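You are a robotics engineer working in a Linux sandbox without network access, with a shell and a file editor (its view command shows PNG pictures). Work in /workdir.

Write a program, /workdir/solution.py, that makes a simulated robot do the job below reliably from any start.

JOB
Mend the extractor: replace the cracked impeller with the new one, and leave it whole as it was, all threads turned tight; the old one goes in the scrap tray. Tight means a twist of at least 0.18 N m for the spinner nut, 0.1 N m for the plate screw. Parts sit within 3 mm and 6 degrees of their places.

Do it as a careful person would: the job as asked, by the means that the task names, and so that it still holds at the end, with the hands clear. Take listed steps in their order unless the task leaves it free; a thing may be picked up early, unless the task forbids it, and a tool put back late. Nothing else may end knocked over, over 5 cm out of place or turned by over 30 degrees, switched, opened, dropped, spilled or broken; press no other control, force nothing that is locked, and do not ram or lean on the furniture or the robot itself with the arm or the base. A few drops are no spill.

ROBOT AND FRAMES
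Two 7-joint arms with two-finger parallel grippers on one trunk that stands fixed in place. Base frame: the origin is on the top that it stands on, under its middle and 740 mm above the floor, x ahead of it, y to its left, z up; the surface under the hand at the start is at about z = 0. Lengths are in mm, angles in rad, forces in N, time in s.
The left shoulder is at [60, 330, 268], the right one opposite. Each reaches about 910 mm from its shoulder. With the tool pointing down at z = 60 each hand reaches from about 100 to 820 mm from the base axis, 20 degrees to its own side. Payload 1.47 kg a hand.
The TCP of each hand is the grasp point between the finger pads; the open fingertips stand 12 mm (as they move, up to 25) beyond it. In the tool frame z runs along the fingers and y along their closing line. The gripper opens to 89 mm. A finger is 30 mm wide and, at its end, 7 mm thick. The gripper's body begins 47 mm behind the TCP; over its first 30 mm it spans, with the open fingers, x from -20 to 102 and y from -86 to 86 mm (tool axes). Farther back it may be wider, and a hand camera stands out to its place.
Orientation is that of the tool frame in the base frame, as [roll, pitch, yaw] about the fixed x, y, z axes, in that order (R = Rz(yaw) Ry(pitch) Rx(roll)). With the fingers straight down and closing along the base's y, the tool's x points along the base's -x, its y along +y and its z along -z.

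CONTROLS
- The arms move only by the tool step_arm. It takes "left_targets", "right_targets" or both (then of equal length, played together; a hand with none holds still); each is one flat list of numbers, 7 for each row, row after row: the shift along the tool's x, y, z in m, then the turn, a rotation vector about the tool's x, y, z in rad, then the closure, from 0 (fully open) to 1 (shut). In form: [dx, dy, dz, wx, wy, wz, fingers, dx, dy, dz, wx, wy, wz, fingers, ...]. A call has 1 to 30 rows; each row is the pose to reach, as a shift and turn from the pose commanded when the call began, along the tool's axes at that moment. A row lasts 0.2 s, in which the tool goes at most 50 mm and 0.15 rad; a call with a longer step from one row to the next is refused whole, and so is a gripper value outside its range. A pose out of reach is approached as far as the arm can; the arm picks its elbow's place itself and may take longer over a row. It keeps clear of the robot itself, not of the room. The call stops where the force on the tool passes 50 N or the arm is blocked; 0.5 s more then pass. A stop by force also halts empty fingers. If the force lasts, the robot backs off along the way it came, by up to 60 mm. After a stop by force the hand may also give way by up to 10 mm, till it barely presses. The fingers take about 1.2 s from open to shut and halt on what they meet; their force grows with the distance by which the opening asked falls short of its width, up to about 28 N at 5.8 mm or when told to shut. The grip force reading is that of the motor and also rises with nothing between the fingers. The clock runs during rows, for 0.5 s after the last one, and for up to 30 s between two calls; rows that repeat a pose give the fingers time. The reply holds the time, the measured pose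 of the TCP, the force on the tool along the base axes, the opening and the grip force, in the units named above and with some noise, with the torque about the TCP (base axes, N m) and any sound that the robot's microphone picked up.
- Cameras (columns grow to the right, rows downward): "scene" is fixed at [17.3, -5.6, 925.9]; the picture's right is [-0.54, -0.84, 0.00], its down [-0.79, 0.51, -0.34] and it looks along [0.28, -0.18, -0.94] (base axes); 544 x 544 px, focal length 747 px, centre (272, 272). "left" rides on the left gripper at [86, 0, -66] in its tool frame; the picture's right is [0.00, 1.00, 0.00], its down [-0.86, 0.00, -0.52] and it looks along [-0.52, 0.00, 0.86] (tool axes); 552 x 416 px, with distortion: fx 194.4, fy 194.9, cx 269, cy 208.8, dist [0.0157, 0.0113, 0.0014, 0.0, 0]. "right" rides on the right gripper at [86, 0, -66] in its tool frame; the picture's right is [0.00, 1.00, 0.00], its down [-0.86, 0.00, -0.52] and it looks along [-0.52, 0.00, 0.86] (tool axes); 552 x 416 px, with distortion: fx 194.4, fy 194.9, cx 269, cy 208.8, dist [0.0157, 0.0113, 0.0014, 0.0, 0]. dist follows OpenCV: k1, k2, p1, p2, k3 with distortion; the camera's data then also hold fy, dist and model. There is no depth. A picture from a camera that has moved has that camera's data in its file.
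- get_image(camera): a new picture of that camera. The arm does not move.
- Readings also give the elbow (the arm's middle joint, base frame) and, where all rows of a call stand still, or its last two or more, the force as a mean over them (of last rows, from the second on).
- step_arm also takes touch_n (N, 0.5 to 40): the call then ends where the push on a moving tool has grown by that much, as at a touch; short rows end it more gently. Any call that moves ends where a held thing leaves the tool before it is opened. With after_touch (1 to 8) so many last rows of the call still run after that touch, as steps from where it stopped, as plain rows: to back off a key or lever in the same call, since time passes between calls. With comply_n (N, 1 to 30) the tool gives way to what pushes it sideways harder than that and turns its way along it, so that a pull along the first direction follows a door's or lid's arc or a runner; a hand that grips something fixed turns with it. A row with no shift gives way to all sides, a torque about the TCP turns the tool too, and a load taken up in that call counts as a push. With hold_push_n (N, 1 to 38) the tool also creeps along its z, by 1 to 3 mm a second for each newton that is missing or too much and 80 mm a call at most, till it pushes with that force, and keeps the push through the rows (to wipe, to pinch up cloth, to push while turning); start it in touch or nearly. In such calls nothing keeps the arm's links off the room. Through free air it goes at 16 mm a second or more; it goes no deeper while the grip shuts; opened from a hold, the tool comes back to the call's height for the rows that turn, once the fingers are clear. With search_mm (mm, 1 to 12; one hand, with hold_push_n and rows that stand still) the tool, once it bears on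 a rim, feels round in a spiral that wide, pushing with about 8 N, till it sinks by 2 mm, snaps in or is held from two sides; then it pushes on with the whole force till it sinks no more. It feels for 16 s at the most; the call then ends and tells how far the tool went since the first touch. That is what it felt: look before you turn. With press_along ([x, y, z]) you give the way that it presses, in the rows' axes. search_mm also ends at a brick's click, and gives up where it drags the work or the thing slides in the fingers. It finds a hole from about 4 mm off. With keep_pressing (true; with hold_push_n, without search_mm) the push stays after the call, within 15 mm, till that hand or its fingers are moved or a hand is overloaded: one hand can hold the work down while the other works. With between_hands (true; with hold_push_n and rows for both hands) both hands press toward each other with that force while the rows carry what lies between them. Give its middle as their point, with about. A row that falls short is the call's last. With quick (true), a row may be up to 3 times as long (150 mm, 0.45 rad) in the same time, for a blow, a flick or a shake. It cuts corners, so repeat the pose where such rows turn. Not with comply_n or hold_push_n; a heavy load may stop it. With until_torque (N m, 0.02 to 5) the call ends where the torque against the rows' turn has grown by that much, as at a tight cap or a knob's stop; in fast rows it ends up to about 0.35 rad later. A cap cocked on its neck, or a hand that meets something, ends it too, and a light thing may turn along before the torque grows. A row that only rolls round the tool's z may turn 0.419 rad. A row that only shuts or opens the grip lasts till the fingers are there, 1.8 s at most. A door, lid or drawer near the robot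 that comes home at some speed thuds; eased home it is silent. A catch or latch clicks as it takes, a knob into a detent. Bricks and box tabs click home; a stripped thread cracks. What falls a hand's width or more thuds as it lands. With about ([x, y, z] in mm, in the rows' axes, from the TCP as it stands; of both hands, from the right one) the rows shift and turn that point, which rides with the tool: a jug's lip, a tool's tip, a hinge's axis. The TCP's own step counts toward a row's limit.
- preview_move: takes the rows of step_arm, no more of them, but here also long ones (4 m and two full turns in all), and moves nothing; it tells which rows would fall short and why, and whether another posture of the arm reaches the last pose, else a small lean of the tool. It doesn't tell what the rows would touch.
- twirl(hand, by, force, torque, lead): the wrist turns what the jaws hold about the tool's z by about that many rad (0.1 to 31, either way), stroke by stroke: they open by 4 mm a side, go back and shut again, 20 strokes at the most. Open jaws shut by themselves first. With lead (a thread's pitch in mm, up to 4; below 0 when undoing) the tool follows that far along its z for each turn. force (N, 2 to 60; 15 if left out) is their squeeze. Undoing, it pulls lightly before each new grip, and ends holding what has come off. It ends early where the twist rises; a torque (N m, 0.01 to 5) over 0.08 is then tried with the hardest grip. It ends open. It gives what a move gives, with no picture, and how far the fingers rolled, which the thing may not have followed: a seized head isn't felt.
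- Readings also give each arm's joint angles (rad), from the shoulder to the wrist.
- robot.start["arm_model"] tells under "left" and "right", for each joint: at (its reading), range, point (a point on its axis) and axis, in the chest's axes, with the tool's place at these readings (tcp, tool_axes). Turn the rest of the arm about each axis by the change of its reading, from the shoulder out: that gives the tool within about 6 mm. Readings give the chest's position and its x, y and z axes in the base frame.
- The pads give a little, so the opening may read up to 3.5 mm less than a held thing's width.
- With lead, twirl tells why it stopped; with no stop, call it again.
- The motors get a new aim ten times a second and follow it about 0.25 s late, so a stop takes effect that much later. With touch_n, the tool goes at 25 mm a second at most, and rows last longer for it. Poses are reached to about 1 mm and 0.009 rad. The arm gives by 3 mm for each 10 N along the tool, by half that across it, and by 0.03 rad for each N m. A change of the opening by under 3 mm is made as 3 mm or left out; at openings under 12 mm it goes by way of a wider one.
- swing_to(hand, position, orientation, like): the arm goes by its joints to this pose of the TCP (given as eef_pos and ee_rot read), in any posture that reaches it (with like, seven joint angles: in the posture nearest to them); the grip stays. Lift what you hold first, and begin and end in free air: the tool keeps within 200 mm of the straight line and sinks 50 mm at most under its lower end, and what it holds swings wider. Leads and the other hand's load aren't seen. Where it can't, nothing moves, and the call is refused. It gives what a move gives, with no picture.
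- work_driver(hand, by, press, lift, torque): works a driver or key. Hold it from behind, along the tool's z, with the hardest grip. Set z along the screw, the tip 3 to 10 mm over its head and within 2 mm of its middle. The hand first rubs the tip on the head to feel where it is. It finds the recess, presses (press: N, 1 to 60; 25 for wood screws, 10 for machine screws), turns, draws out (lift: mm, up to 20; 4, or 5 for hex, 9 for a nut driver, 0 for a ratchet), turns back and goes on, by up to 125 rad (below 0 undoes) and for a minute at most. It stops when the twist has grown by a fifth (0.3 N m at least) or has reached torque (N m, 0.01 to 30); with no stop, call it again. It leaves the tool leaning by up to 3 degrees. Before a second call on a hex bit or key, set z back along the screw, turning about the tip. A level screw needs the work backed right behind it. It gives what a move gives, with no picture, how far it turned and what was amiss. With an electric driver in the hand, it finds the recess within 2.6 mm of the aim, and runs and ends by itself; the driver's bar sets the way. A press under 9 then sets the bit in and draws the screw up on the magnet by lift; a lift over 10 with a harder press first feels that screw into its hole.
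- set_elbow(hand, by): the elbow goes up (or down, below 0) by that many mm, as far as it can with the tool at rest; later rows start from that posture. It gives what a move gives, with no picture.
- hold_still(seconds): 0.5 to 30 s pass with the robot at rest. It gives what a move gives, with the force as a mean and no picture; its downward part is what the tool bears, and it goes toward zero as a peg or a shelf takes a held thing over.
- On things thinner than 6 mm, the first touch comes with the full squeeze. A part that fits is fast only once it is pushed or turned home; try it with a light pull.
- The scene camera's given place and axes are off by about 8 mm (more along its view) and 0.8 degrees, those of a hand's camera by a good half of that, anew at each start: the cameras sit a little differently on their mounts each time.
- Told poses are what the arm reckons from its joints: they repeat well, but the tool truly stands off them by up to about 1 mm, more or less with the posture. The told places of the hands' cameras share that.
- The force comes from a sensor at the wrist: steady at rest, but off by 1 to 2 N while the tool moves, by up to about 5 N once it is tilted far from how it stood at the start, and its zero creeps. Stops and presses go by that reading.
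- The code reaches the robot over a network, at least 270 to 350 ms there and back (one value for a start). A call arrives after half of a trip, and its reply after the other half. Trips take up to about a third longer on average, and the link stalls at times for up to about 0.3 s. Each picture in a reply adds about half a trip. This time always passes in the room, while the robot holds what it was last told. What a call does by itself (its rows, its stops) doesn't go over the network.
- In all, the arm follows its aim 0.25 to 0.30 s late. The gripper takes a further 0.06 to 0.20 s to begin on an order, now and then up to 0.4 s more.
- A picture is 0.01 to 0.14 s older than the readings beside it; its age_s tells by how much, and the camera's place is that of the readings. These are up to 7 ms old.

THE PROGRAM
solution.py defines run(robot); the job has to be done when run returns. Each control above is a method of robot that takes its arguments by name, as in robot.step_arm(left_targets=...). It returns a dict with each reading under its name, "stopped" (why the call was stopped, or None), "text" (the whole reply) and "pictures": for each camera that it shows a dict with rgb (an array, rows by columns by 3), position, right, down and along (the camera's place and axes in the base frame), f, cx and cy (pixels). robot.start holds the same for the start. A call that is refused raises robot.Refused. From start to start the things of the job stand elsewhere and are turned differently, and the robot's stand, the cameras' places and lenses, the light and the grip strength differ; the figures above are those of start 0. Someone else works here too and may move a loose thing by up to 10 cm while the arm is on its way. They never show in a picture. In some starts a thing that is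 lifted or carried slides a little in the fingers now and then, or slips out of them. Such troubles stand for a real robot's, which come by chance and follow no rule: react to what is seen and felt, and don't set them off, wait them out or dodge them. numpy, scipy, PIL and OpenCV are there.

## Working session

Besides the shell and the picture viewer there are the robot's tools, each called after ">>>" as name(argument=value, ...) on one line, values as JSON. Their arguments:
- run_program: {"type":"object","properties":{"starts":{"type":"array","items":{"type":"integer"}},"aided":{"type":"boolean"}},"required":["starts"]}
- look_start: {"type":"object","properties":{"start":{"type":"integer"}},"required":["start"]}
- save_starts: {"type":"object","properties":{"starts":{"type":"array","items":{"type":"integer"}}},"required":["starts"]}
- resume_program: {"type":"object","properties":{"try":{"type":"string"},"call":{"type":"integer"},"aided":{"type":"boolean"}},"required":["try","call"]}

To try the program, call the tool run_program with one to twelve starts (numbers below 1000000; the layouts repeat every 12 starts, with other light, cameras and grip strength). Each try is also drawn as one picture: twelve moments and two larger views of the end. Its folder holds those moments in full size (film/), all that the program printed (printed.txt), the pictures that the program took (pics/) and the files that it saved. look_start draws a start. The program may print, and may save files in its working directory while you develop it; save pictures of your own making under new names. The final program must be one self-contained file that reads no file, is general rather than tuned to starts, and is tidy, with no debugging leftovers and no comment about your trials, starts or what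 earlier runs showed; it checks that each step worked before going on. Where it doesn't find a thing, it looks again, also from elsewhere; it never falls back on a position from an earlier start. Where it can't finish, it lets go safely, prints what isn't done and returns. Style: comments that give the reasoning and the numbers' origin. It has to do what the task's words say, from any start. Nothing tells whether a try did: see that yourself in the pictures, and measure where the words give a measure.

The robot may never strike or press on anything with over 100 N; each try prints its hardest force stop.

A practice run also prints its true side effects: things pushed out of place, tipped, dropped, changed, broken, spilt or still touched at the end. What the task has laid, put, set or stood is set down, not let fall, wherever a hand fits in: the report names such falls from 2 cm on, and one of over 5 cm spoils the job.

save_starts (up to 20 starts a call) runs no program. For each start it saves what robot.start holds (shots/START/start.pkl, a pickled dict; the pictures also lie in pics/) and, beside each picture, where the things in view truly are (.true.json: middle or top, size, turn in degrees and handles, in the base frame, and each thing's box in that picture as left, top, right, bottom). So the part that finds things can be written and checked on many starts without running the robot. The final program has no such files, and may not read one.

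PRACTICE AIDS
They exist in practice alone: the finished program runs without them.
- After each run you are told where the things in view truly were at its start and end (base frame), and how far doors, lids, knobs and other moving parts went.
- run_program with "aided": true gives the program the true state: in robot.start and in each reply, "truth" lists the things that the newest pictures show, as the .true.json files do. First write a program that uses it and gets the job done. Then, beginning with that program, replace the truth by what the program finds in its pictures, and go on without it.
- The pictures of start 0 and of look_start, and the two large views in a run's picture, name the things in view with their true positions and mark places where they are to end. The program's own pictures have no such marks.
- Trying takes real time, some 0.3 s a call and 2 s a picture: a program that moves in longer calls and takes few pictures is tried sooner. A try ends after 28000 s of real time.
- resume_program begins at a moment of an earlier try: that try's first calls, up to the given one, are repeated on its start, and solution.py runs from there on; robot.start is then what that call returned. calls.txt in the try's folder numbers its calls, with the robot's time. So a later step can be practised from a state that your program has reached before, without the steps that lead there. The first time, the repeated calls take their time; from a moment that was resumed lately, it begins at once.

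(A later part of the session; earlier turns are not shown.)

```bash
cd /workdir; sed -n 296,345p src/g_job.py; for s in 84 85 88 89 92 95; do echo "--- $s"; grep -E "^X |^While|^== " runs/041_start$s/log.txt | cut -c1-130 | head -70; done 2>/dev/null | head -150
```

```text
    def gauge_driver(self, arm, mark, at, beside):
        """Stands the driver's tip beside a mark, and measures both in one picture; returns the mark's pose.

        The touch gives the tip's height, which the camera can hardly tell from its place.
        """
        self.check_load(arm)
        arm.move(arm.carrying(at_height(beside, beside[2] + 14)))
        self.lower(arm, at_height(beside, beside[2] - 6))
        arm.wait(4, hold_push_n=5)
        view, stands = arm.look(), arm.load_pose()
        arm.rise(16, 6)
        whole = Part("driver", 17, 205, QUARTER, self.driver.edges + TIP)
        tip, share = fit([view], whole, at_height(stands, beside[2]), np.array([4, 2, 0, 0.02, 0.04, 0.005]), 5)
        found, seen = fit([view], mark, at, np.array([1, 1, 1, 0, 0, 0]), 4)
        if abs(stands[2] - beside[2]) > 8 or min(share, seen) < AGREE:
            raise Trouble(f"the driver's tip and the {mark.name} are not where they should be")
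        arm.held = compose(inverse(view.tool), tip)
        return found

    def stow_driver(self, arm):
        def bore():
            at = self.driver.at
            at[3] = arm.unwound(at, at[3] + self.driver_turn)
            return at

        for _ in range(3):
            if not self.bring(arm, bore(), POST_TOP + 15):
                raise Trouble("there is no way back to the stand")
            self.locate(arm, self.stand)
            if self.over(arm, bore(), POST_TOP + 15):
                break
        mouth = at_height(bore(), POST_TOP)
        mouth[:2] = self.gauge_driver(arm, BORE_MOUTH, mouth, compose(mouth, pose((0, 10), 0, 0)))[:2]
        self.seat(arm, at_height(mouth, POST_TOP - 15), POST_TOP + 4)
        # The bore is long and close, so it takes some force to set a leaning driver upright.
        for radius in (0, 2, 4):
            if radius:
                self.wiggle(arm, radius, force=6)
            if self.lower(arm, at_height(mouth, self.driver.home), 10) < 6:
                return self.release(arm)
        raise Trouble("the driver sticks in its stand")

    def turn_screws(self, undo):
        todo = [k for k in (0, 1) if (self.turns[k] < SCREW_TURNS if undo else not self.tight[k])]
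        if todo:
            arm = self.take_driver()
            for k in todo:
                if not any(self.turn_screw(arm, k, undo) for _ in range(5)):
                    raise Trouble("a plate screw doesn't " + ("come out" if undo else "go tight"))
--- 84
== STEP 0 finding the things at call 0 cpu 0
== STEP 1 taking off the grille at call 46 cpu 14
== STEP 2 xjam at call 72 cpu 18
X fresh            k0 hand -101 tip 69.0 fan [237.0, -174.0] -102 screw [207.0, -231.0, 51.0] rel 0 tilt 0
X one out          k0 hand 169 tip 62.0 fan [237.0, -174.0] -102 screw [207.0, -231.0, 52.0] rel 266 tilt 0
X tight True       k0 hand 155 tip 78.2 fan [237.0, -174.0] -102 screw [207.0, -230.0, 51.0] rel 349 tilt 0
X free True        k0 hand 169 tip 76.9 fan [237.0, -175.0] -102 screw [207.0, -230.0, 57.0] rel 92 tilt 0
X ccw ok 0.60      k0 hand 24 tip 63.3 fan [237.0, -174.0] -102 screw [208.0, -231.0, 57.0] rel 126 tilt 0
X cw 0.2           k0 hand 12 tip 63.2 fan [237.0, -175.0] -102 screw [208.0, -231.0, 57.0] rel 115 tilt 0
X ccw ok 0.80      k0 hand 58 tip 63.4 fan [237.0, -175.0] -102 screw [208.0, -231.0, 57.0] rel 160 tilt 0
X cw 0.4           k0 hand 35 tip 63.4 fan [237.0, -175.0] -102 screw [208.0, -231.0, 57.0] rel 138 tilt 0
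X ccw JAM 0.26     k0 hand 50 tip 63.3 fan [233.0, -175.0] -98 screw [207.0, -232.0, 57.0] rel 147 tilt 0
X CURE light JAM 0.07 k0 hand 54 tip 63.5 fan [232.0, -171.0] -95 screw [209.0, -231.0, 57.0] rel 148 tilt 0
X cw0.5            k0 hand 26 tip 63.3 fan [232.0, -171.0] -95 screw [209.0, -231.0, 57.0] rel 120 tilt 0
X CURE cw0.5 FREED 1.20 k0 hand 94 tip 63.2 fan [232.0, -171.0] -95 screw [209.0, -231.0, 57.0] rel 188 tilt 0
X ccw ok 0.60      k0 hand 129 tip 63.2 fan [232.0, -171.0] -95 screw [209.0, -231.0, 57.0] rel 222 tilt 0
X cw 0.2           k0 hand 117 tip 63.2 fan [232.0, -171.0] -95 screw [209.0, -231.0, 57.0] rel 211 tilt 0
X ccw ok 0.80      k0 hand 163 tip 63.3 fan [232.0, -171.0] -95 screw [209.0, -231.0, 57.0] rel 257 tilt 0
X cw 0.4           k0 hand 50 tip 66.2 fan [231.0, -171.0] -95 screw [209.0, -231.0, 57.0] rel 239 tilt 0
X ccw ok 1.00      k0 hand 108 tip 64.0 fan [231.0, -171.0] -95 screw [209.0, -231.0, 57.0] rel 249 tilt 0
X cw 0.8           k0 hand 62 tip 63.1 fan [231.0, -171.0] -95 screw [209.0, -231.0, 57.0] rel 244 tilt 0
X ccw JAM 0.12     k0 hand 69 tip 63.2 fan [228.0, -171.0] -92 screw [209.0, -231.0, 57.0] rel 248 tilt 0
X cw1.0            k0 hand 11 tip 63.0 fan [228.0, -171.0] -92 screw [209.0, -231.0, 57.0] rel 192 tilt 0
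X CURE cw1.0 FREED 1.70 k0 hand 109 tip 63.4 fan [228.0, -171.0] -92 screw [209.0, -231.0, 57.0] rel 289 tilt 0
X ccw ok 0.60      k0 hand 143 tip 63.0 fan [228.0, -171.0] -92 screw [209.0, -231.0, 57.0] rel 324 tilt 0
X cw 0.2           k0 hand 42 tip 63.1 fan [228.0, -171.0] -92 screw [209.0, -231.0, 57.0] rel 314 tilt 0
X ccw ok 0.80      k0 hand 87 tip 63.3 fan [228.0, -171.0] -92 screw [209.0, -231.0, 57.0] rel 0 tilt 0
X cw 0.4           k0 hand 64 tip 63.1 fan [228.0, -171.0] -92 screw [209.0, -231.0, 57.0] rel 337 tilt 0
X ccw JAM 0.27     k0 hand 80 tip 63.3 fan [225.0, -170.0] -88 screw [209.0, -232.0, 57.0] rel 347 tilt 0
X cw2.0            k0 hand -34 tip 62.7 fan [225.0, -170.0] -88 screw [209.0, -232.0, 57.0] rel 234 tilt 0
X CURE cw2.0 FREED 2.70 k0 hand 120 tip 63.1 fan [225.0, -170.0] -88 screw [210.0, -231.0, 57.0] rel 28 tilt 0
X ccw ok 0.60      k0 hand 155 tip 63.2 fan [225.0, -170.0] -88 screw [210.0, -231.0, 57.0] rel 62 tilt 0
X cw 0.2           k0 hand 53 tip 65.9 fan [225.0, -170.0] -88 screw [210.0, -232.0, 57.0] rel 52 tilt 0
X ccw ok 0.80      k0 hand 99 tip 66.2 fan [225.0, -170.0] -88 screw [210.0, -231.0, 57.0] rel 97 tilt 0
X cw 0.4           k0 hand 76 tip 64.2 fan [225.0, -170.0] -88 screw [209.0, -232.0, 57.0] rel 82 tilt 0
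X ccw JAM 0.27     k0 hand 91 tip 63.2 fan [220.0, -169.0] -85 screw [208.0, -232.0, 57.0] rel 85 tilt 0
X cw3.2            k0 hand -92 tip 62.3 fan [220.0, -169.0] -85 screw [208.0, -232.0, 56.0] rel 265 tilt 0
X CURE cw3.2 FREED 3.90 k0 hand 131 tip 63.0 fan [220.0, -169.0] -85 screw [209.0, -232.0, 57.0] rel 125 tilt 0
X ccw ok 0.60      k0 hand 166 tip 63.0 fan [220.0, -169.0] -85 screw [209.0, -232.0, 57.0] rel 160 tilt 0
X cw 0.2           k0 hand -26 tip 63.0 fan [220.0, -169.0] -85 screw [209.0, -232.0, 57.0] rel 150 tilt 0
X ccw JAM 0.13     k0 hand -18 tip 62.8 fan [217.0, -166.0] -81 screw [210.0, -229.0, 57.0] rel 152 tilt 0
X CURE heavy JAM 0.07 k0 hand -14 tip 62.9 fan [215.0, -167.0] -78 screw [211.0, -230.0, 57.0] rel 152 tilt 0
X fresh            k1 hand -75 tip 69.0 fan [215.0, -167.0] -78 screw [186.0, -110.0, 51.0] rel 0 tilt 0
X one out          k1 hand 195 tip 62.3 fan [215.0, -167.0] -78 screw [186.0, -110.0, 52.0] rel 269 tilt 0
X tight True       k1 hand 175 tip 77.8 fan [215.0, -166.0] -78 screw [186.0, -110.0, 51.0] rel 346 tilt 0
X free True        k1 hand 195 tip 76.9 fan [215.0, -166.0] -78 screw [186.0, -110.0, 57.0] rel 93 tilt 0
X ccw ok 0.60      k1 hand 50 tip 63.2 fan [215.0, -166.0] -79 screw [186.0, -110.0, 57.0] rel 130 tilt 0
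X cw 0.2           k1 hand 38 tip 63.0 fan [215.0, -166.0] -79 screw [186.0, -110.0, 57.0] rel 118 tilt 0
X ccw ok 0.80      k1 hand 84 tip 63.1 fan [215.0, -166.0] -79 screw [186.0, -110.0, 57.0] rel 164 tilt 0
X cw 0.4           k1 hand 61 tip 63.0 fan [215.0, -166.0] -79 screw [186.0, -110.0, 57.0] rel 141 tilt 0
X ccw JAM 0.26     k1 hand 76 tip 63.3 fan [219.0, -163.0] -75 screw [186.0, -108.0, 57.0] rel 151 tilt 0
X cw3.2            k1 hand -17 tip 62.5 fan [219.0, -163.0] -75 screw [186.0, -108.0, 57.0] rel 56 tilt 0
X CURE cw3.2 FREED 3.90 k1 hand 206 tip 63.2 fan [219.0, -163.0] -75 screw [187.0, -109.0, 57.0] rel 278 tilt 0
X ccw ok 0.60      k1 hand 61 tip 62.8 fan [219.0, -163.0] -75 screw [186.0, -109.0, 57.0] rel 317 tilt 0
X cw 0.2           k1 hand 49 tip 62.8 fan [219.0, -163.0] -75 screw [186.0, -109.0, 57.0] rel 306 tilt 0
X ccw ok 0.80      k1 hand 95 tip 63.0 fan [219.0, -163.0] -75 screw [186.0, -109.0, 57.0] rel 352 tilt 0
X cw 0.4           k1 hand 72 tip 62.9 fan [219.0, -163.0] -75 screw [186.0, -109.0, 57.0] rel 329 tilt 0
X ccw JAM 0.27     k1 hand 88 tip 63.0 fan [223.0, -163.0] -71 screw [187.0, -110.0, 57.0] rel 339 tilt 0
X cw2.0            k1 hand -27 tip 62.6 fan [223.0, -163.0] -71 screw [187.0, -110.0, 57.0] rel 226 tilt 0
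X CURE cw2.0 FREED 2.70 k1 hand 128 tip 63.1 fan [223.0, -162.0] -71 screw [187.0, -110.0, 57.0] rel 20 tilt 0
X ccw ok 0.60      k1 hand 163 tip 63.3 fan [223.0, -162.0] -71 screw [187.0, -110.0, 57.0] rel 54 tilt 0
X cw 0.2           k1 hand 151 tip 63.0 fan [223.0, -162.0] -71 screw [187.0, -110.0, 57.0] rel 43 tilt 0
X ccw ok 0.80      k1 hand 197 tip 63.0 fan [223.0, -162.0] -71 screw [187.0, -110.0, 57.0] rel 89 tilt 0
X cw 0.4           k1 hand -6 tip 64.2 fan [223.0, -162.0] -71 screw [187.0, -110.0, 57.0] rel 80 tilt 0
X ccw ok 1.00      k1 hand 51 tip 63.0 fan [223.0, -162.0] -71 screw [187.0, -110.0, 57.0] rel 125 tilt 0
X cw 0.8           k1 hand 5 tip 62.9 fan [223.0, -162.0] -71 screw [187.0, -110.0, 57.0] rel 79 tilt 0
X ccw ok 1.40      k1 hand 86 tip 62.9 fan [223.0, -162.0] -71 screw [187.0, -109.0, 57.0] rel 158 tilt 0
X cw 1.5           k1 hand -0 tip 62.5 fan [223.0, -162.0] -71 screw [187.0, -110.0, 57.0] rel 72 tilt 0
X ccw ok 2.10      k1 hand 120 tip 63.0 fan [223.0, -162.0] -71 screw [187.0, -109.0, 57.0] rel 192 tilt 0
X no jam
--- 85
== STEP 0 finding the things at call 0 cpu 0
== STEP 1 taking off the grille at call 46 cpu 13
== STEP 2 xjam at call 74 cpu 17
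X fresh            k0 hand -92 tip 68.8 fan [174.0, -137.0] -30 screw [219.0, -182.0, 51.0] rel 0 tilt 0
X one out          k0 hand 178 tip 63.3 fan [174.0, -137.0] -30 screw [219.0, -182.0, 52.0] rel 204 tilt 0
X tight True       k0 hand -46 tip 77.9 fan [174.0, -137.0] -30 screw [219.0, -182.0, 51.0] rel 346 tilt 0
X free True        k0 hand 178 tip 76.4 fan [175.0, -137.0] -30 screw [219.0, -182.0, 57.0] rel 117 tilt 0
X ccw ok 0.60      k0 hand 33 tip 62.8 fan [175.0, -137.0] -30 screw [219.0, -182.0, 57.0] rel 153 tilt 0
X cw 0.2           k0 hand 21 tip 62.8 fan [175.0, -137.0] -30 screw [219.0, -182.0, 57.0] rel 142 tilt 0
X ccw ok 0.80      k0 hand 67 tip 62.7 fan [175.0, -137.0] -30 screw [219.0, -182.0, 57.0] rel 187 tilt 0
X cw 0.4           k0 hand 44 tip 62.9 fan [175.0, -137.0] -30 screw [219.0, -182.0, 57.0] rel 164 tilt 0
X ccw JAM 0.26     k0 hand 59 tip 62.8 fan [173.0, -138.0] -26 screw [220.0, -180.0, 57.0] rel 173 tilt 0
X CURE light JAM 0.06 k0 hand 62 tip 62.8 fan [169.0, -141.0] -22 screw [219.0, -180.0, 57.0] rel 174 tilt 0
X cw0.5            k0 hand 34 tip 62.7 fan [169.0, -141.0] -22 screw [219.0, -180.0, 57.0] rel 146 tilt 0
X CURE cw0.5 FREED 1.20 k0 hand 102 tip 62.9 fan [169.0, -141.0] -22 screw [220.0, -180.0, 57.0] rel 214 tilt 0
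X ccw ok 0.60      k0 hand 137 tip 62.8 fan [169.0, -141.0] -22 screw [220.0, -180.0, 57.0] rel 248 tilt 0
X cw 0.2           k0 hand 125 tip 62.9 fan [169.0, -141.0] -22 screw [220.0, -180.0, 57.0] rel 237 tilt 0
X ccw ok 0.80      k0 hand 171 tip 62.8 fan [169.0, -141.0] -22 screw [220.0, -180.0, 57.0] rel 283 tilt 0
X cw 0.4           k0 hand 58 tip 62.9 fan [170.0, -141.0] -22 screw [219.0, -180.0, 57.0] rel 261 tilt 0
X ccw ok 1.00      k0 hand 116 tip 63.0 fan [170.0, -141.0] -22 screw [219.0, -180.0, 57.0] rel 318 tilt 0
X cw 0.8           k0 hand 70 tip 62.8 fan [170.0, -141.0] -22 screw [219.0, -180.0, 57.0] rel 273 tilt 0
X ccw ok 1.40      k0 hand 150 tip 62.7 fan [170.0, -141.0] -22 screw [219.0, -181.0, 57.0] rel 352 tilt 0
X cw 1.5           k0 hand -26 tip 62.8 fan [169.0, -141.0] -22 screw [219.0, -180.0, 57.0] rel 267 tilt 0
X ccw ok 2.10      k0 hand 94 tip 62.9 fan [170.0, -141.0] -22 screw [220.0, -180.0, 57.0] rel 27 tilt 0
X no jam
X fresh            k1 hand -58 tip 68.6 fan [170.0, -141.0] -22 screw [107.0, -134.0, 51.0] rel 0 tilt 0
X one out          k1 hand 212 tip 63.1 fan [170.0, -141.0] -22 screw [107.0, -134.0, 52.0] rel 230 tilt 0
X tight True       k1 hand -41 tip 78.1 fan [170.0, -141.0] -22 screw [107.0, -134.0, 51.0] rel 344 tilt 0
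X free True        k1 hand 212 tip 77.2 fan [170.0, -141.0] -23 screw [106.0, -133.0, 57.0] rel 234 tilt 0
X ccw ok 0.60      k1 hand 66 tip 62.9 fan [170.0, -141.0] -23 screw [107.0, -133.0, 57.0] rel 269 tilt 0
X cw 0.2           k1 hand 55 tip 62.9 fan [170.0, -141.0] -23 screw [107.0, -133.0, 57.0] rel 258 tilt 0
X ccw ok 0.80      k1 hand 101 tip 62.9 fan [170.0, -141.0] -23 screw [106.0, -133.0, 57.0] rel 304 tilt 0
X cw 0.4           k1 hand 78 tip 63.0 fan [170.0, -141.0] -23 screw [107.0, -133.0, 57.0] rel 281 tilt 0
X ccw JAM 0.25     k1 hand 92 tip 63.1 fan [168.0, -135.0] -19 screw [105.0, -131.0, 57.0] rel 290 tilt 0
X cw3.2            k1 hand -1 tip 65.4 fan [168.0, -135.0] -19 screw [105.0, -131.0, 57.0] rel 220 tilt 0
X CURE cw3.2 FREED 3.90 k1 hand 222 tip 65.5 fan [168.0, -135.0] -19 screw [105.0, -131.0, 57.0] rel 265 tilt 0
X ccw ok 0.60      k1 hand 77 tip 66.1 fan [168.0, -135.0] -19 screw [104.0, -132.0, 57.0] rel 300 tilt 0
X cw 0.2           k1 hand 65 tip 65.9 fan [168.0, -135.0] -19 screw [105.0, -131.0, 57.0] rel 288 tilt 0
X ccw ok 0.80      k1 hand 111 tip 65.7 fan [168.0, -135.0] -19 screw [105.0, -132.0, 57.0] rel 334 tilt 0
X cw 0.4           k1 hand 88 tip 65.8 fan [168.0, -135.0] -19 screw [105.0, -131.0, 57.0] rel 311 tilt 0
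X ccw ok 1.00      k1 hand 146 tip 65.9 fan [168.0, -135.0] -19 screw [105.0, -131.0, 57.0] rel 322 tilt 0
X cw 0.8           k1 hand 100 tip 65.7 fan [168.0, -135.0] -19 screw [105.0, -131.0, 57.0] rel 278 tilt 0
X ccw ok 1.40      k1 hand 180 tip 65.9 fan [168.0, -135.0] -19 screw [105.0, -132.0, 57.0] rel 357 tilt 0
X cw 1.5           k1 hand 94 tip 65.8 fan [168.0, -135.0] -19 screw [105.0, -131.0, 57.0] rel 274 tilt 0
X ccw ok 2.10      k1 hand 214 tip 65.9 fan [168.0, -135.0] -19 screw [105.0, -132.0, 57.0] rel 27 tilt 0
X no jam
== STEP 3 plate at call 443 cpu 24
While plate: the plate doesn't come free.
== FAILED plate
--- 88
== STEP 0 finding the things at call 0 cpu 0
== STEP 1 taking off the grille at call 46 cpu 13
== STEP 2 xjam at call 73 cpu 17
X fresh            k0 hand -191 tip 69.1 fan [242.0, -51.0] 51 screw [294.0, -14.0, 51.0] rel 0 tilt 0
X one out          k0 hand 79 tip 62.6 fan [242.0, -51.0] 51 screw [293.0, -14.0, 52.0] rel 203 tilt 0
X tight True       k0 hand -140 tip 78.3 fan [242.0, -51.0] 51 screw [294.0, -14.0, 51.0] rel 351 tilt 0
X free True        k0 hand 79 tip 76.9 fan [242.0, -51.0] 51 screw [294.0, -15.0, 57.0] rel 118 tilt 0
X ccw ok 0.60      k0 hand -66 tip 66.0 fan [242.0, -51.0] 51 screw [294.0, -15.0, 57.0] rel 153 tilt 0
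X cw 0.2           k0 hand -78 tip 65.9 fan [242.0, -51.0] 51 screw [293.0, -15.0, 57.0] rel 141 tilt 0
X ccw ok 0.80      k0 hand -32 tip 66.1 fan [242.0, -51.0] 51 screw [294.0, -15.0, 57.0] rel 187 tilt 0
X cw 0.4           k0 hand -55 tip 66.0 fan [242.0, -51.0] 51 screw [293.0, -14.0, 57.0] rel 164 tilt 0
X ccw JAM 0.27     k0 hand -39 tip 63.0 fan [245.0, -52.0] 55 screw [294.0, -12.0, 57.0] rel 173 tilt 0
X CURE light JAM 0.05 k0 hand -36 tip 63.1 fan [246.0, -58.0] 59 screw [293.0, -15.0, 57.0] rel 173 tilt 0
X cw0.5            k0 hand -65 tip 62.9 fan [246.0, -58.0] 59 screw [293.0, -15.0, 57.0] rel 144 tilt 0
X CURE cw0.5 FREED 1.20 k0 hand 4 tip 63.2 fan [246.0, -58.0] 59 screw [293.0, -15.0, 57.0] rel 213 tilt 0
X ccw ok 0.60      k0 hand 38 tip 63.4 fan [246.0, -58.0] 59 screw [293.0, -15.0, 57.0] rel 247 tilt 0
X cw 0.2           k0 hand 27 tip 63.3 fan [246.0, -58.0] 59 screw [293.0, -15.0, 57.0] rel 236 tilt 0
X ccw ok 0.80      k0 hand 73 tip 63.3 fan [246.0, -58.0] 59 screw [293.0, -15.0, 57.0] rel 282 tilt 0
X cw 0.4           k0 hand -40 tip 66.0 fan [246.0, -58.0] 59 screw [293.0, -15.0, 57.0] rel 238 tilt 0
X ccw ok 1.00      k0 hand 17 tip 66.1 fan [246.0, -58.0] 59 screw [293.0, -16.0, 57.0] rel 266 tilt 6
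X cw 0.8           k0 hand -29 tip 65.9 fan [246.0, -58.0] 59 screw [293.0, -16.0, 57.0] rel 262 tilt 6
X ccw ok 1.40      k0 hand 51 tip 66.3 fan [246.0, -58.0] 59 screw [293.0, -15.0, 57.0] rel 272 tilt 0
X cw 1.5           k0 hand -125 tip 65.7 fan [246.0, -58.0] 59 screw [293.0, -16.0, 57.0] rel 251 tilt 6
X ccw ok 2.10      k0 hand -4 tip 66.2 fan [246.0, -58.0] 59 screw [293.0, -15.0, 57.0] rel 298 tilt 0
X no jam
X fresh            k1 hand -204 tip 68.0 fan [246.0, -58.0] 59 screw [229.0, -119.0, 51.0] rel 0 tilt 0
X one out          k1 hand 66 tip 62.3 fan [246.0, -58.0] 58 screw [229.0, -119.0, 52.0] rel 273 tilt 0
X tight True       k1 hand 47 tip 78.4 fan [246.0, -58.0] 59 screw [229.0, -119.0, 51.0] rel 350 tilt 0
```

```bash
cd /workdir; cat src/b_see.py
```

```text
# ---------------------------------------------------------------------------------- the parts

class Edge:
    """Points on a visible edge of a part, with their outward normals, in the part's axes.

    With a width it is a bright strip of that width, else a step down in the colour channel.
    Where the camera stands outside a side wall, the outline runs along the wall's foot instead.
    """

    def __init__(self, outline, channel, width=0.0, foot=None):
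        self.points, self.normals = outline
        self.channel, self.width = channel, width
        self.foot = None if foot is None else foot[0]


def square(half, z, count=12):
    t, one = np.linspace(-0.85, 0.85, count), np.ones(count)
    unit = np.vstack([np.c_[one, t], np.c_[t, one], np.c_[-one, t], np.c_[t, -one]])
    return np.c_[unit * half, np.full(4 * count, z)], np.c_[np.trunc(unit), np.zeros(4 * count)]


def ring(radius, z, centre=(0.0, 0.0), count=36):
    normals = np.c_[heading(np.arange(count) * 2 * np.pi / count).T, np.zeros(count)]
    return normals * radius + [centre[0], centre[1], z], normals


def mirrored(points, normal):
    """These points and their mirror images across the x axis, all with one normal."""
    points, normals = np.array(points, float), np.tile(np.array(normal, float), (len(points), 1))
    return np.vstack([points, points * [1, -1, 1]]), np.vstack([normals, normals * [1, -1, 1]])


class Part:
    """A thing's shape and, once it is known, its pose.

    half, height: the box around it, with more boxes (x, y, half x, half y, top) in extra;
    period: the turn after which its edges look the same (0: round);
    grip: height of the TCP over its underside, the hand's turn, the part's width there, and the
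    opening to come in with; home: the height of its underside in the fan.
    """

    def __init__(self, name, half, height, period, edges, grip=(0, 0, 0, 0), home=0.0, extra=()):
        self.name, self.half, self.height = name, np.broadcast_to(half, 2), height
        self.period, self.edges, self.home = period, edges, home
        self.grip_height, self.grip_turn, self.grip_width, self.opening = grip
        self.boxes = [(0, 0, *self.half, height), *extra]
        outline = square(self.half, 0, 8)[0] if period else ring(self.half[0], 0, count=12)[0]
        corners = [(x, y, 0) for x in (-self.half[0], self.half[0]) for y in (-self.half[1], self.half[1])]
        self.outline = np.vstack([outline, corners]) if period else outline
        self.play = np.array([5, 1, 3, 0.02, 0.06, 0.005])  # how far it may lie off in the fingers
        self.pose = None  # set only while it lies loose, out of its place in its host
        self.host, self.seat = None, pose((0, 0), home, 0)

    @property
    def at(self):
        if self.pose is not None:
            return self.pose.copy()
        return None if self.host is None or self.host.pose is None else compose(self.host.pose, self.seat)

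    @property
    def aside(self):
        return self.pose is not None and self.pose[2] < 8


# ---------------------------------------------------------------------------------- pictures

# Mixes of red, green and blue in which each part stands out from the table and its neighbours.
CHANNELS = {"white": (0.1, 0.4, 0.5), "dark": (-0.4, -0.4, -0.2), "red": (1.0, -1.0, 0.0),
            "green": (-0.6, 1.0, 0.0), "blue": (-1.0, 0.2, 0.8), "wood": (0.25, 0.75, -1.0),
            "steel": (1.0, 0.0, 0.0)}


def finger_reach(width):
    """How far the fingertips stand beyond the TCP: they swing on 52 mm links."""
    return np.sqrt(52.0 ** 2 - ((width - 20) / 2) ** 2) - 26.75


class View:
    """One picture of a hand camera. mount is that camera's shared, calibrated mounting error."""

    def __init__(self, picture, tool, width, mount):
        self.rgb = picture["rgb"].astype(np.float32)
        self.told_origin = np.array(picture["position"], float)
        self.told_axes = np.array([picture["right"], picture["down"], picture["along"]], float).T
        self.focal = np.array([picture["f"], picture.get("fy", picture["f"])])
        self.centre = np.array([picture["cx"], picture["cy"]])
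        self.dist = np.array(picture.get("dist", np.zeros(5)), float)
        self.tool, self.mount, self.planes = tool, mount, {}

        # The fingers, their links and the gripper's body (from 27 mm behind the TCP) hide the rest.
        clear = np.ones(self.rgb.shape[:2], np.uint8)
        inner, tip = width / 2 - 1, -finger_reach(width) - 1
        for side in (-1, 1):
            for outline in (((inner, tip), (inner + 9, tip), (inner, 25), (inner + 17, 25)),
                            ((inner, 8), (inner + 26, 8), (inner - 8, 45), (inner + 50, 45))):
                corners = [(x, side * y, z) for x in (-17, 17) for y, z in outline]
                pixels = self.project(place(tool, corners), np.zeros(6))
                cv2.fillConvexPoly(clear, cv2.convexHull(pixels.astype(np.int32)), 0)
        clear[int(self.project(place(tool, (0, 0, 38)), np.zeros(6))[1]):] = 0
        self.clear = cv2.erode(clear, np.ones((11, 11), np.uint8), borderValue=0)

    def hide(self, points):
        """Leaves out what lies behind the hull of these points."""
        hull = cv2.convexHull(self.project(points).astype(np.int32))
        cv2.fillConvexPoly(self.clear, hull, 0)
        cv2.polylines(self.clear, [hull], True, 0, 11)

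    def camera(self, mount=None):
        mount = self.mount if mount is None else mount
        return (self.told_origin + self.told_axes @ mount[:3],
                self.told_axes @ Rotation.from_rotvec(mount[3:]).as_matrix())

    def project(self, points, mount=None):
        origin, axes = self.camera(mount)
        c = (np.asarray(points) - origin) @ axes
        depth = np.maximum(c[..., 2], 0.3 * np.abs(c[..., :2]).max(-1) + 1e-6)  # keeps what is behind outside
        x, y = c[..., 0] / depth, c[..., 1] / depth
        k1, k2, p1, p2, k3 = self.dist
        r2 = x * x + y * y
        gain = 1 + r2 * (k1 + r2 * (k2 + r2 * k3))
        return self.centre + self.focal * np.stack([x * gain + 2 * p1 * x * y + p2 * (r2 + 2 * x * x),
                                                    y * gain + 2 * p2 * x * y + p1 * (r2 + 2 * y * y)], -1)

    def plane(self, channel):
        if channel not in self.planes:
            self.planes[channel] = self.rgb @ np.float32(CHANNELS[channel])
        return self.planes[channel]

    def sample(self, image, pixels):
        pixels = np.asarray(pixels, np.float32)
        flat = pixels.reshape(-1, pixels.shape[-2], 2)
        return cv2.remap(image, flat, None, cv2.INTER_LINEAR).reshape(pixels.shape[:-1] + image.shape[2:])

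    def sees(self, pixels):
        return self.sample(self.clear, pixels) > 0

    def trace(self, edge, points, normals, reach):
        """Seeks the edge within reach pixels across each expected point.

        Returns the pixels found, the directions sought in, which were in view and which showed it.
        """
        pixels = self.project(points)
        along = self.project(points + np.cross(normals, [0, 0, 1])) - pixels
        along /= np.linalg.norm(along, axis=1, keepdims=True) + 1e-9
        across = along[:, ::-1] * [1, -1]
        scale = np.sum((self.project(points + normals) - pixels) * across, 1)
        across *= np.sign(scale)[:, None]
        steps = np.arange(-reach, reach + 0.1, 0.25)

        def drop(offset):
            def profile(shift):
                spots = pixels[:, None] + (steps + (offset + shift)[:, None])[..., None] * across[:, None]
                return sum(self.sample(self.plane(edge.channel), spots + a * along[:, None]) for a in (-1.5, 0, 1.5))
            return (profile(-0.75) - profile(0.75)) / 3

        half = edge.width * np.abs(scale) / 2
        strength = np.maximum(drop(half), 0)
        if edge.width:
            strength = np.sqrt(strength * np.maximum(-drop(-half), 0))
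        strength = ndimage.gaussian_filter1d(strength, 2, axis=1, mode="nearest")
        best = strength.argmax(1)
        inside = np.clip(best, 1, len(steps) - 2)
        before, peak, after = (strength[np.arange(len(points)), inside + k] for k in (-1, 0, 1))
        fine = np.clip((before - after) / (2 * (before - 2 * peak + after) - 1e-6), -1, 1)
        found = pixels + (steps[inside] + 0.25 * fine)[:, None] * across
        visible = self.sees(pixels)
        return found, across, visible, visible & (best == inside) & (peak > 5)  # 5: above the grain


def grid(centre, half, cell, z):
    """A level grid of points; rows run along y, columns along x."""
    half = np.broadcast_to(half, 2)
    x, y = (centre[k] + cell * np.arange(-(half[k] // cell), half[k] // cell + 1) for k in (0, 1))
    return np.stack(np.broadcast_arrays(x[None], y[:, None], float(z)), -1)


def stencil(edge_list, yaw, cell):
    """What the edges look like from straight above: +1 on their bright side, -1 on the dark one."""
    band = 2.5 * cell
    size = int((max(np.linalg.norm(e.points[:, :2], axis=1).max() + e.width for e in edge_list) + band) / cell) + 1
    spots = grid((0, 0), size * cell, cell, 0) @ frame(pose((0, 0), 0, yaw))
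    image = np.zeros(spots.shape[:2], np.float32)
    for edge in edge_list:
        apart, nearest = cKDTree(edge.points[:, :2]).query(spots[..., :2])
        out = np.sum((spots - edge.points[nearest]) * edge.normals[nearest], -1)
        if edge.width:
            out = np.abs(out) - edge.width / 2
        spacing = np.linalg.norm(edge.points[1] - edge.points[0])
        near = (np.abs(out) < band) & (apart < band + edge.width / 2 + spacing / 2)
        image[near] = np.clip(-2 * out[near] / cell, -1, 1)
    used = image != 0
    image[used] -= image[used].mean()
    return image / np.linalg.norm(image), used.astype(np.float32)


def search(views, part, z, centre, half):
    """The best match for a part that stands at height z, within half of centre: (pose, score).

    Each picture is laid flat at the height of the part's first edge and correlated with the
    stencil. Only a real part lies at the same place in all of them; the leaflet's prints do not.
    """
    level = part.edges[0].points[0, 2]
    edge_list = [e for e in part.edges if abs(e.points[0, 2] - level) < 3]
    cell = float(np.clip(part.half[0] / 18, 1, 2.5 if len(edge_list) > 1 or part.edges[0].width else 4))
    spots = grid(centre, np.add(half, 1.5 * part.half[0]), cell, z + level)
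    yaws = np.arange(0, part.period, 0.06) if part.period else [0.0]
    stencils = [stencil(edge_list, yaw, cell) for yaw in yaws]
    used = np.max([u for _, u in stencils], 0)
    scores, turns = [], []
    for view in views:
        pixels = view.project(spots)
        seen = view.sees(pixels)
        flat = view.sample(view.plane(edge_list[0].channel), pixels)
        flat = np.where(seen, flat - np.median(flat[seen]) if seen.any() else 0, 0).astype(np.float32)
        mean, power = (cv2.filter2D(f, -1, used / used.sum()) for f in (flat, flat * flat))
        spread = np.sqrt(np.maximum(power - mean * mean, 0) + 10 ** 2)  # 10: less is no contrast
        match = np.array([cv2.filter2D(flat, -1, s) / np.sqrt(u.sum()) for s, u in stencils]) / spread
        scores.append(match.max(0))
        turns.append(match.argmax(0))
    # Uncalibrated cameras are off by up to 12 mm each.
    slack = np.ones((2 * int(12 / cell) + 1,) * 2, np.uint8)
    scores = np.array(scores) * np.all(np.abs(spots[..., :2] - centre[:2]) <= half, -1)
    votes = sum(cv2.dilate(np.maximum(s, 0) ** 3, slack) for s in scores)
    scores *= cv2.dilate(np.uint8(votes >= votes.max()), slack)
    k, row, column = np.unravel_index(scores.argmax(), scores.shape)
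    return pose(spots[row, column], z, yaws[turns[k][row, column]]), float(scores[k, row, column])


# How far each of a pose's six numbers may be off before a fit (0: it is taken as known).
STANDING = np.array([20, 20, 0, 0.3, 0, 0])
ANY_HEIGHT = np.array([20, 20, 20, 0.3, 0, 0])
FALLEN = np.array([20, 20, 10, 0.3, 0.03, 0.03])
MOUNTING = np.array([5, 5, 5, 0.01, 0.01, 0.01])  # as far as the cameras are said to be off


def fit(views, part, guess, doubt=STANDING, reach=6.0, seems_at=None, about=np.zeros(6)):
    """Fits the part's edges to the pictures: (pose, share of the points in view that agree).

    doubt is given for the pose about in the part's axes, reach in pixels. Given the pose at which the
    part seems to be in each picture, the mounting error of their camera is fitted too, and stored.
    """
    calibrate = seems_at is not None
    doubt = np.r_[doubt * [1, 1, 1, part.period > 0, 1, 1], MOUNTING * calibrate]
    free = doubt > 0
    now = np.r_[np.zeros(6), views[0].mount]
    pivot, back = compose(guess, about), inverse(about)
    axes = frame(pivot)
    least = 0.3 * sum(len(edge.points) for edge in part.edges)  # a few points prove nothing

    def misses(values):
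        trial = now.copy()
        trial[free] = values
        return np.concatenate([
            np.sum((view.project(pivot[:3] + place(trial, points) @ axes.T, trial[6:] if calibrate else None)
                    - found) * across, 1) for view, points, found, across in matches])

    for pixels in (reach, max(0.6 * reach, 3), 3, 2.5):
        matches, in_view = [], 0
        for view, at in zip(views, seems_at or [compose(compose(pivot, now[:6]), back)] * len(views)):
            eye = (view.camera()[0] - at[:3]) @ frame(at)
            rows = []
            for edge in part.edges:
                points = edge.points
                if edge.foot is not None:
                    outside = np.sum((eye - points) * edge.normals, 1) > 0
                    points = np.where(outside[:, None], edge.foot, points)
                found, across, visible, good = view.trace(edge, place(at, points), edge.normals @ frame(at).T, pixels)
                rows.append((place(back, points[good]), found[good], across[good]))
                in_view += visible.sum()
            matches.append((view, *map(np.vstack, zip(*rows))))
        if sum(len(m[1]) for m in matches) < 8:
            return guess.copy(), 0.0
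        soft = 4.0 if seems_at else pixels / 6  # misses beyond this many pixels count ever less
        now[free] = least_squares(lambda v: np.r_[soft * np.arcsinh(misses(v) / soft), v / doubt[free]],
                                  now[free], x_scale=doubt[free], max_nfev=15).x
        seems_at = None
        if calibrate:
            views[0].mount[:] = now[6:]
    agreeing = np.sum(np.abs(misses(now[free])) < 1.2)
    return compose(compose(pivot, now[:6]), back), float(agreeing / max(in_view, least))


def seeming_pose(view, part, near, half):
    """Where a camera that isn't calibrated shows the part, at whatever height: (pose, share)."""
    guess, _ = max((search([view], part, near[2] + up, near, half) for up in (-10, -5, 0, 5, 10)), key=lambda s: s[1])
    guess[3] = near[3] + wrap(guess[3] - near[3], part.period)
    return fit([view], part, guess, ANY_HEIGHT, 4)
```

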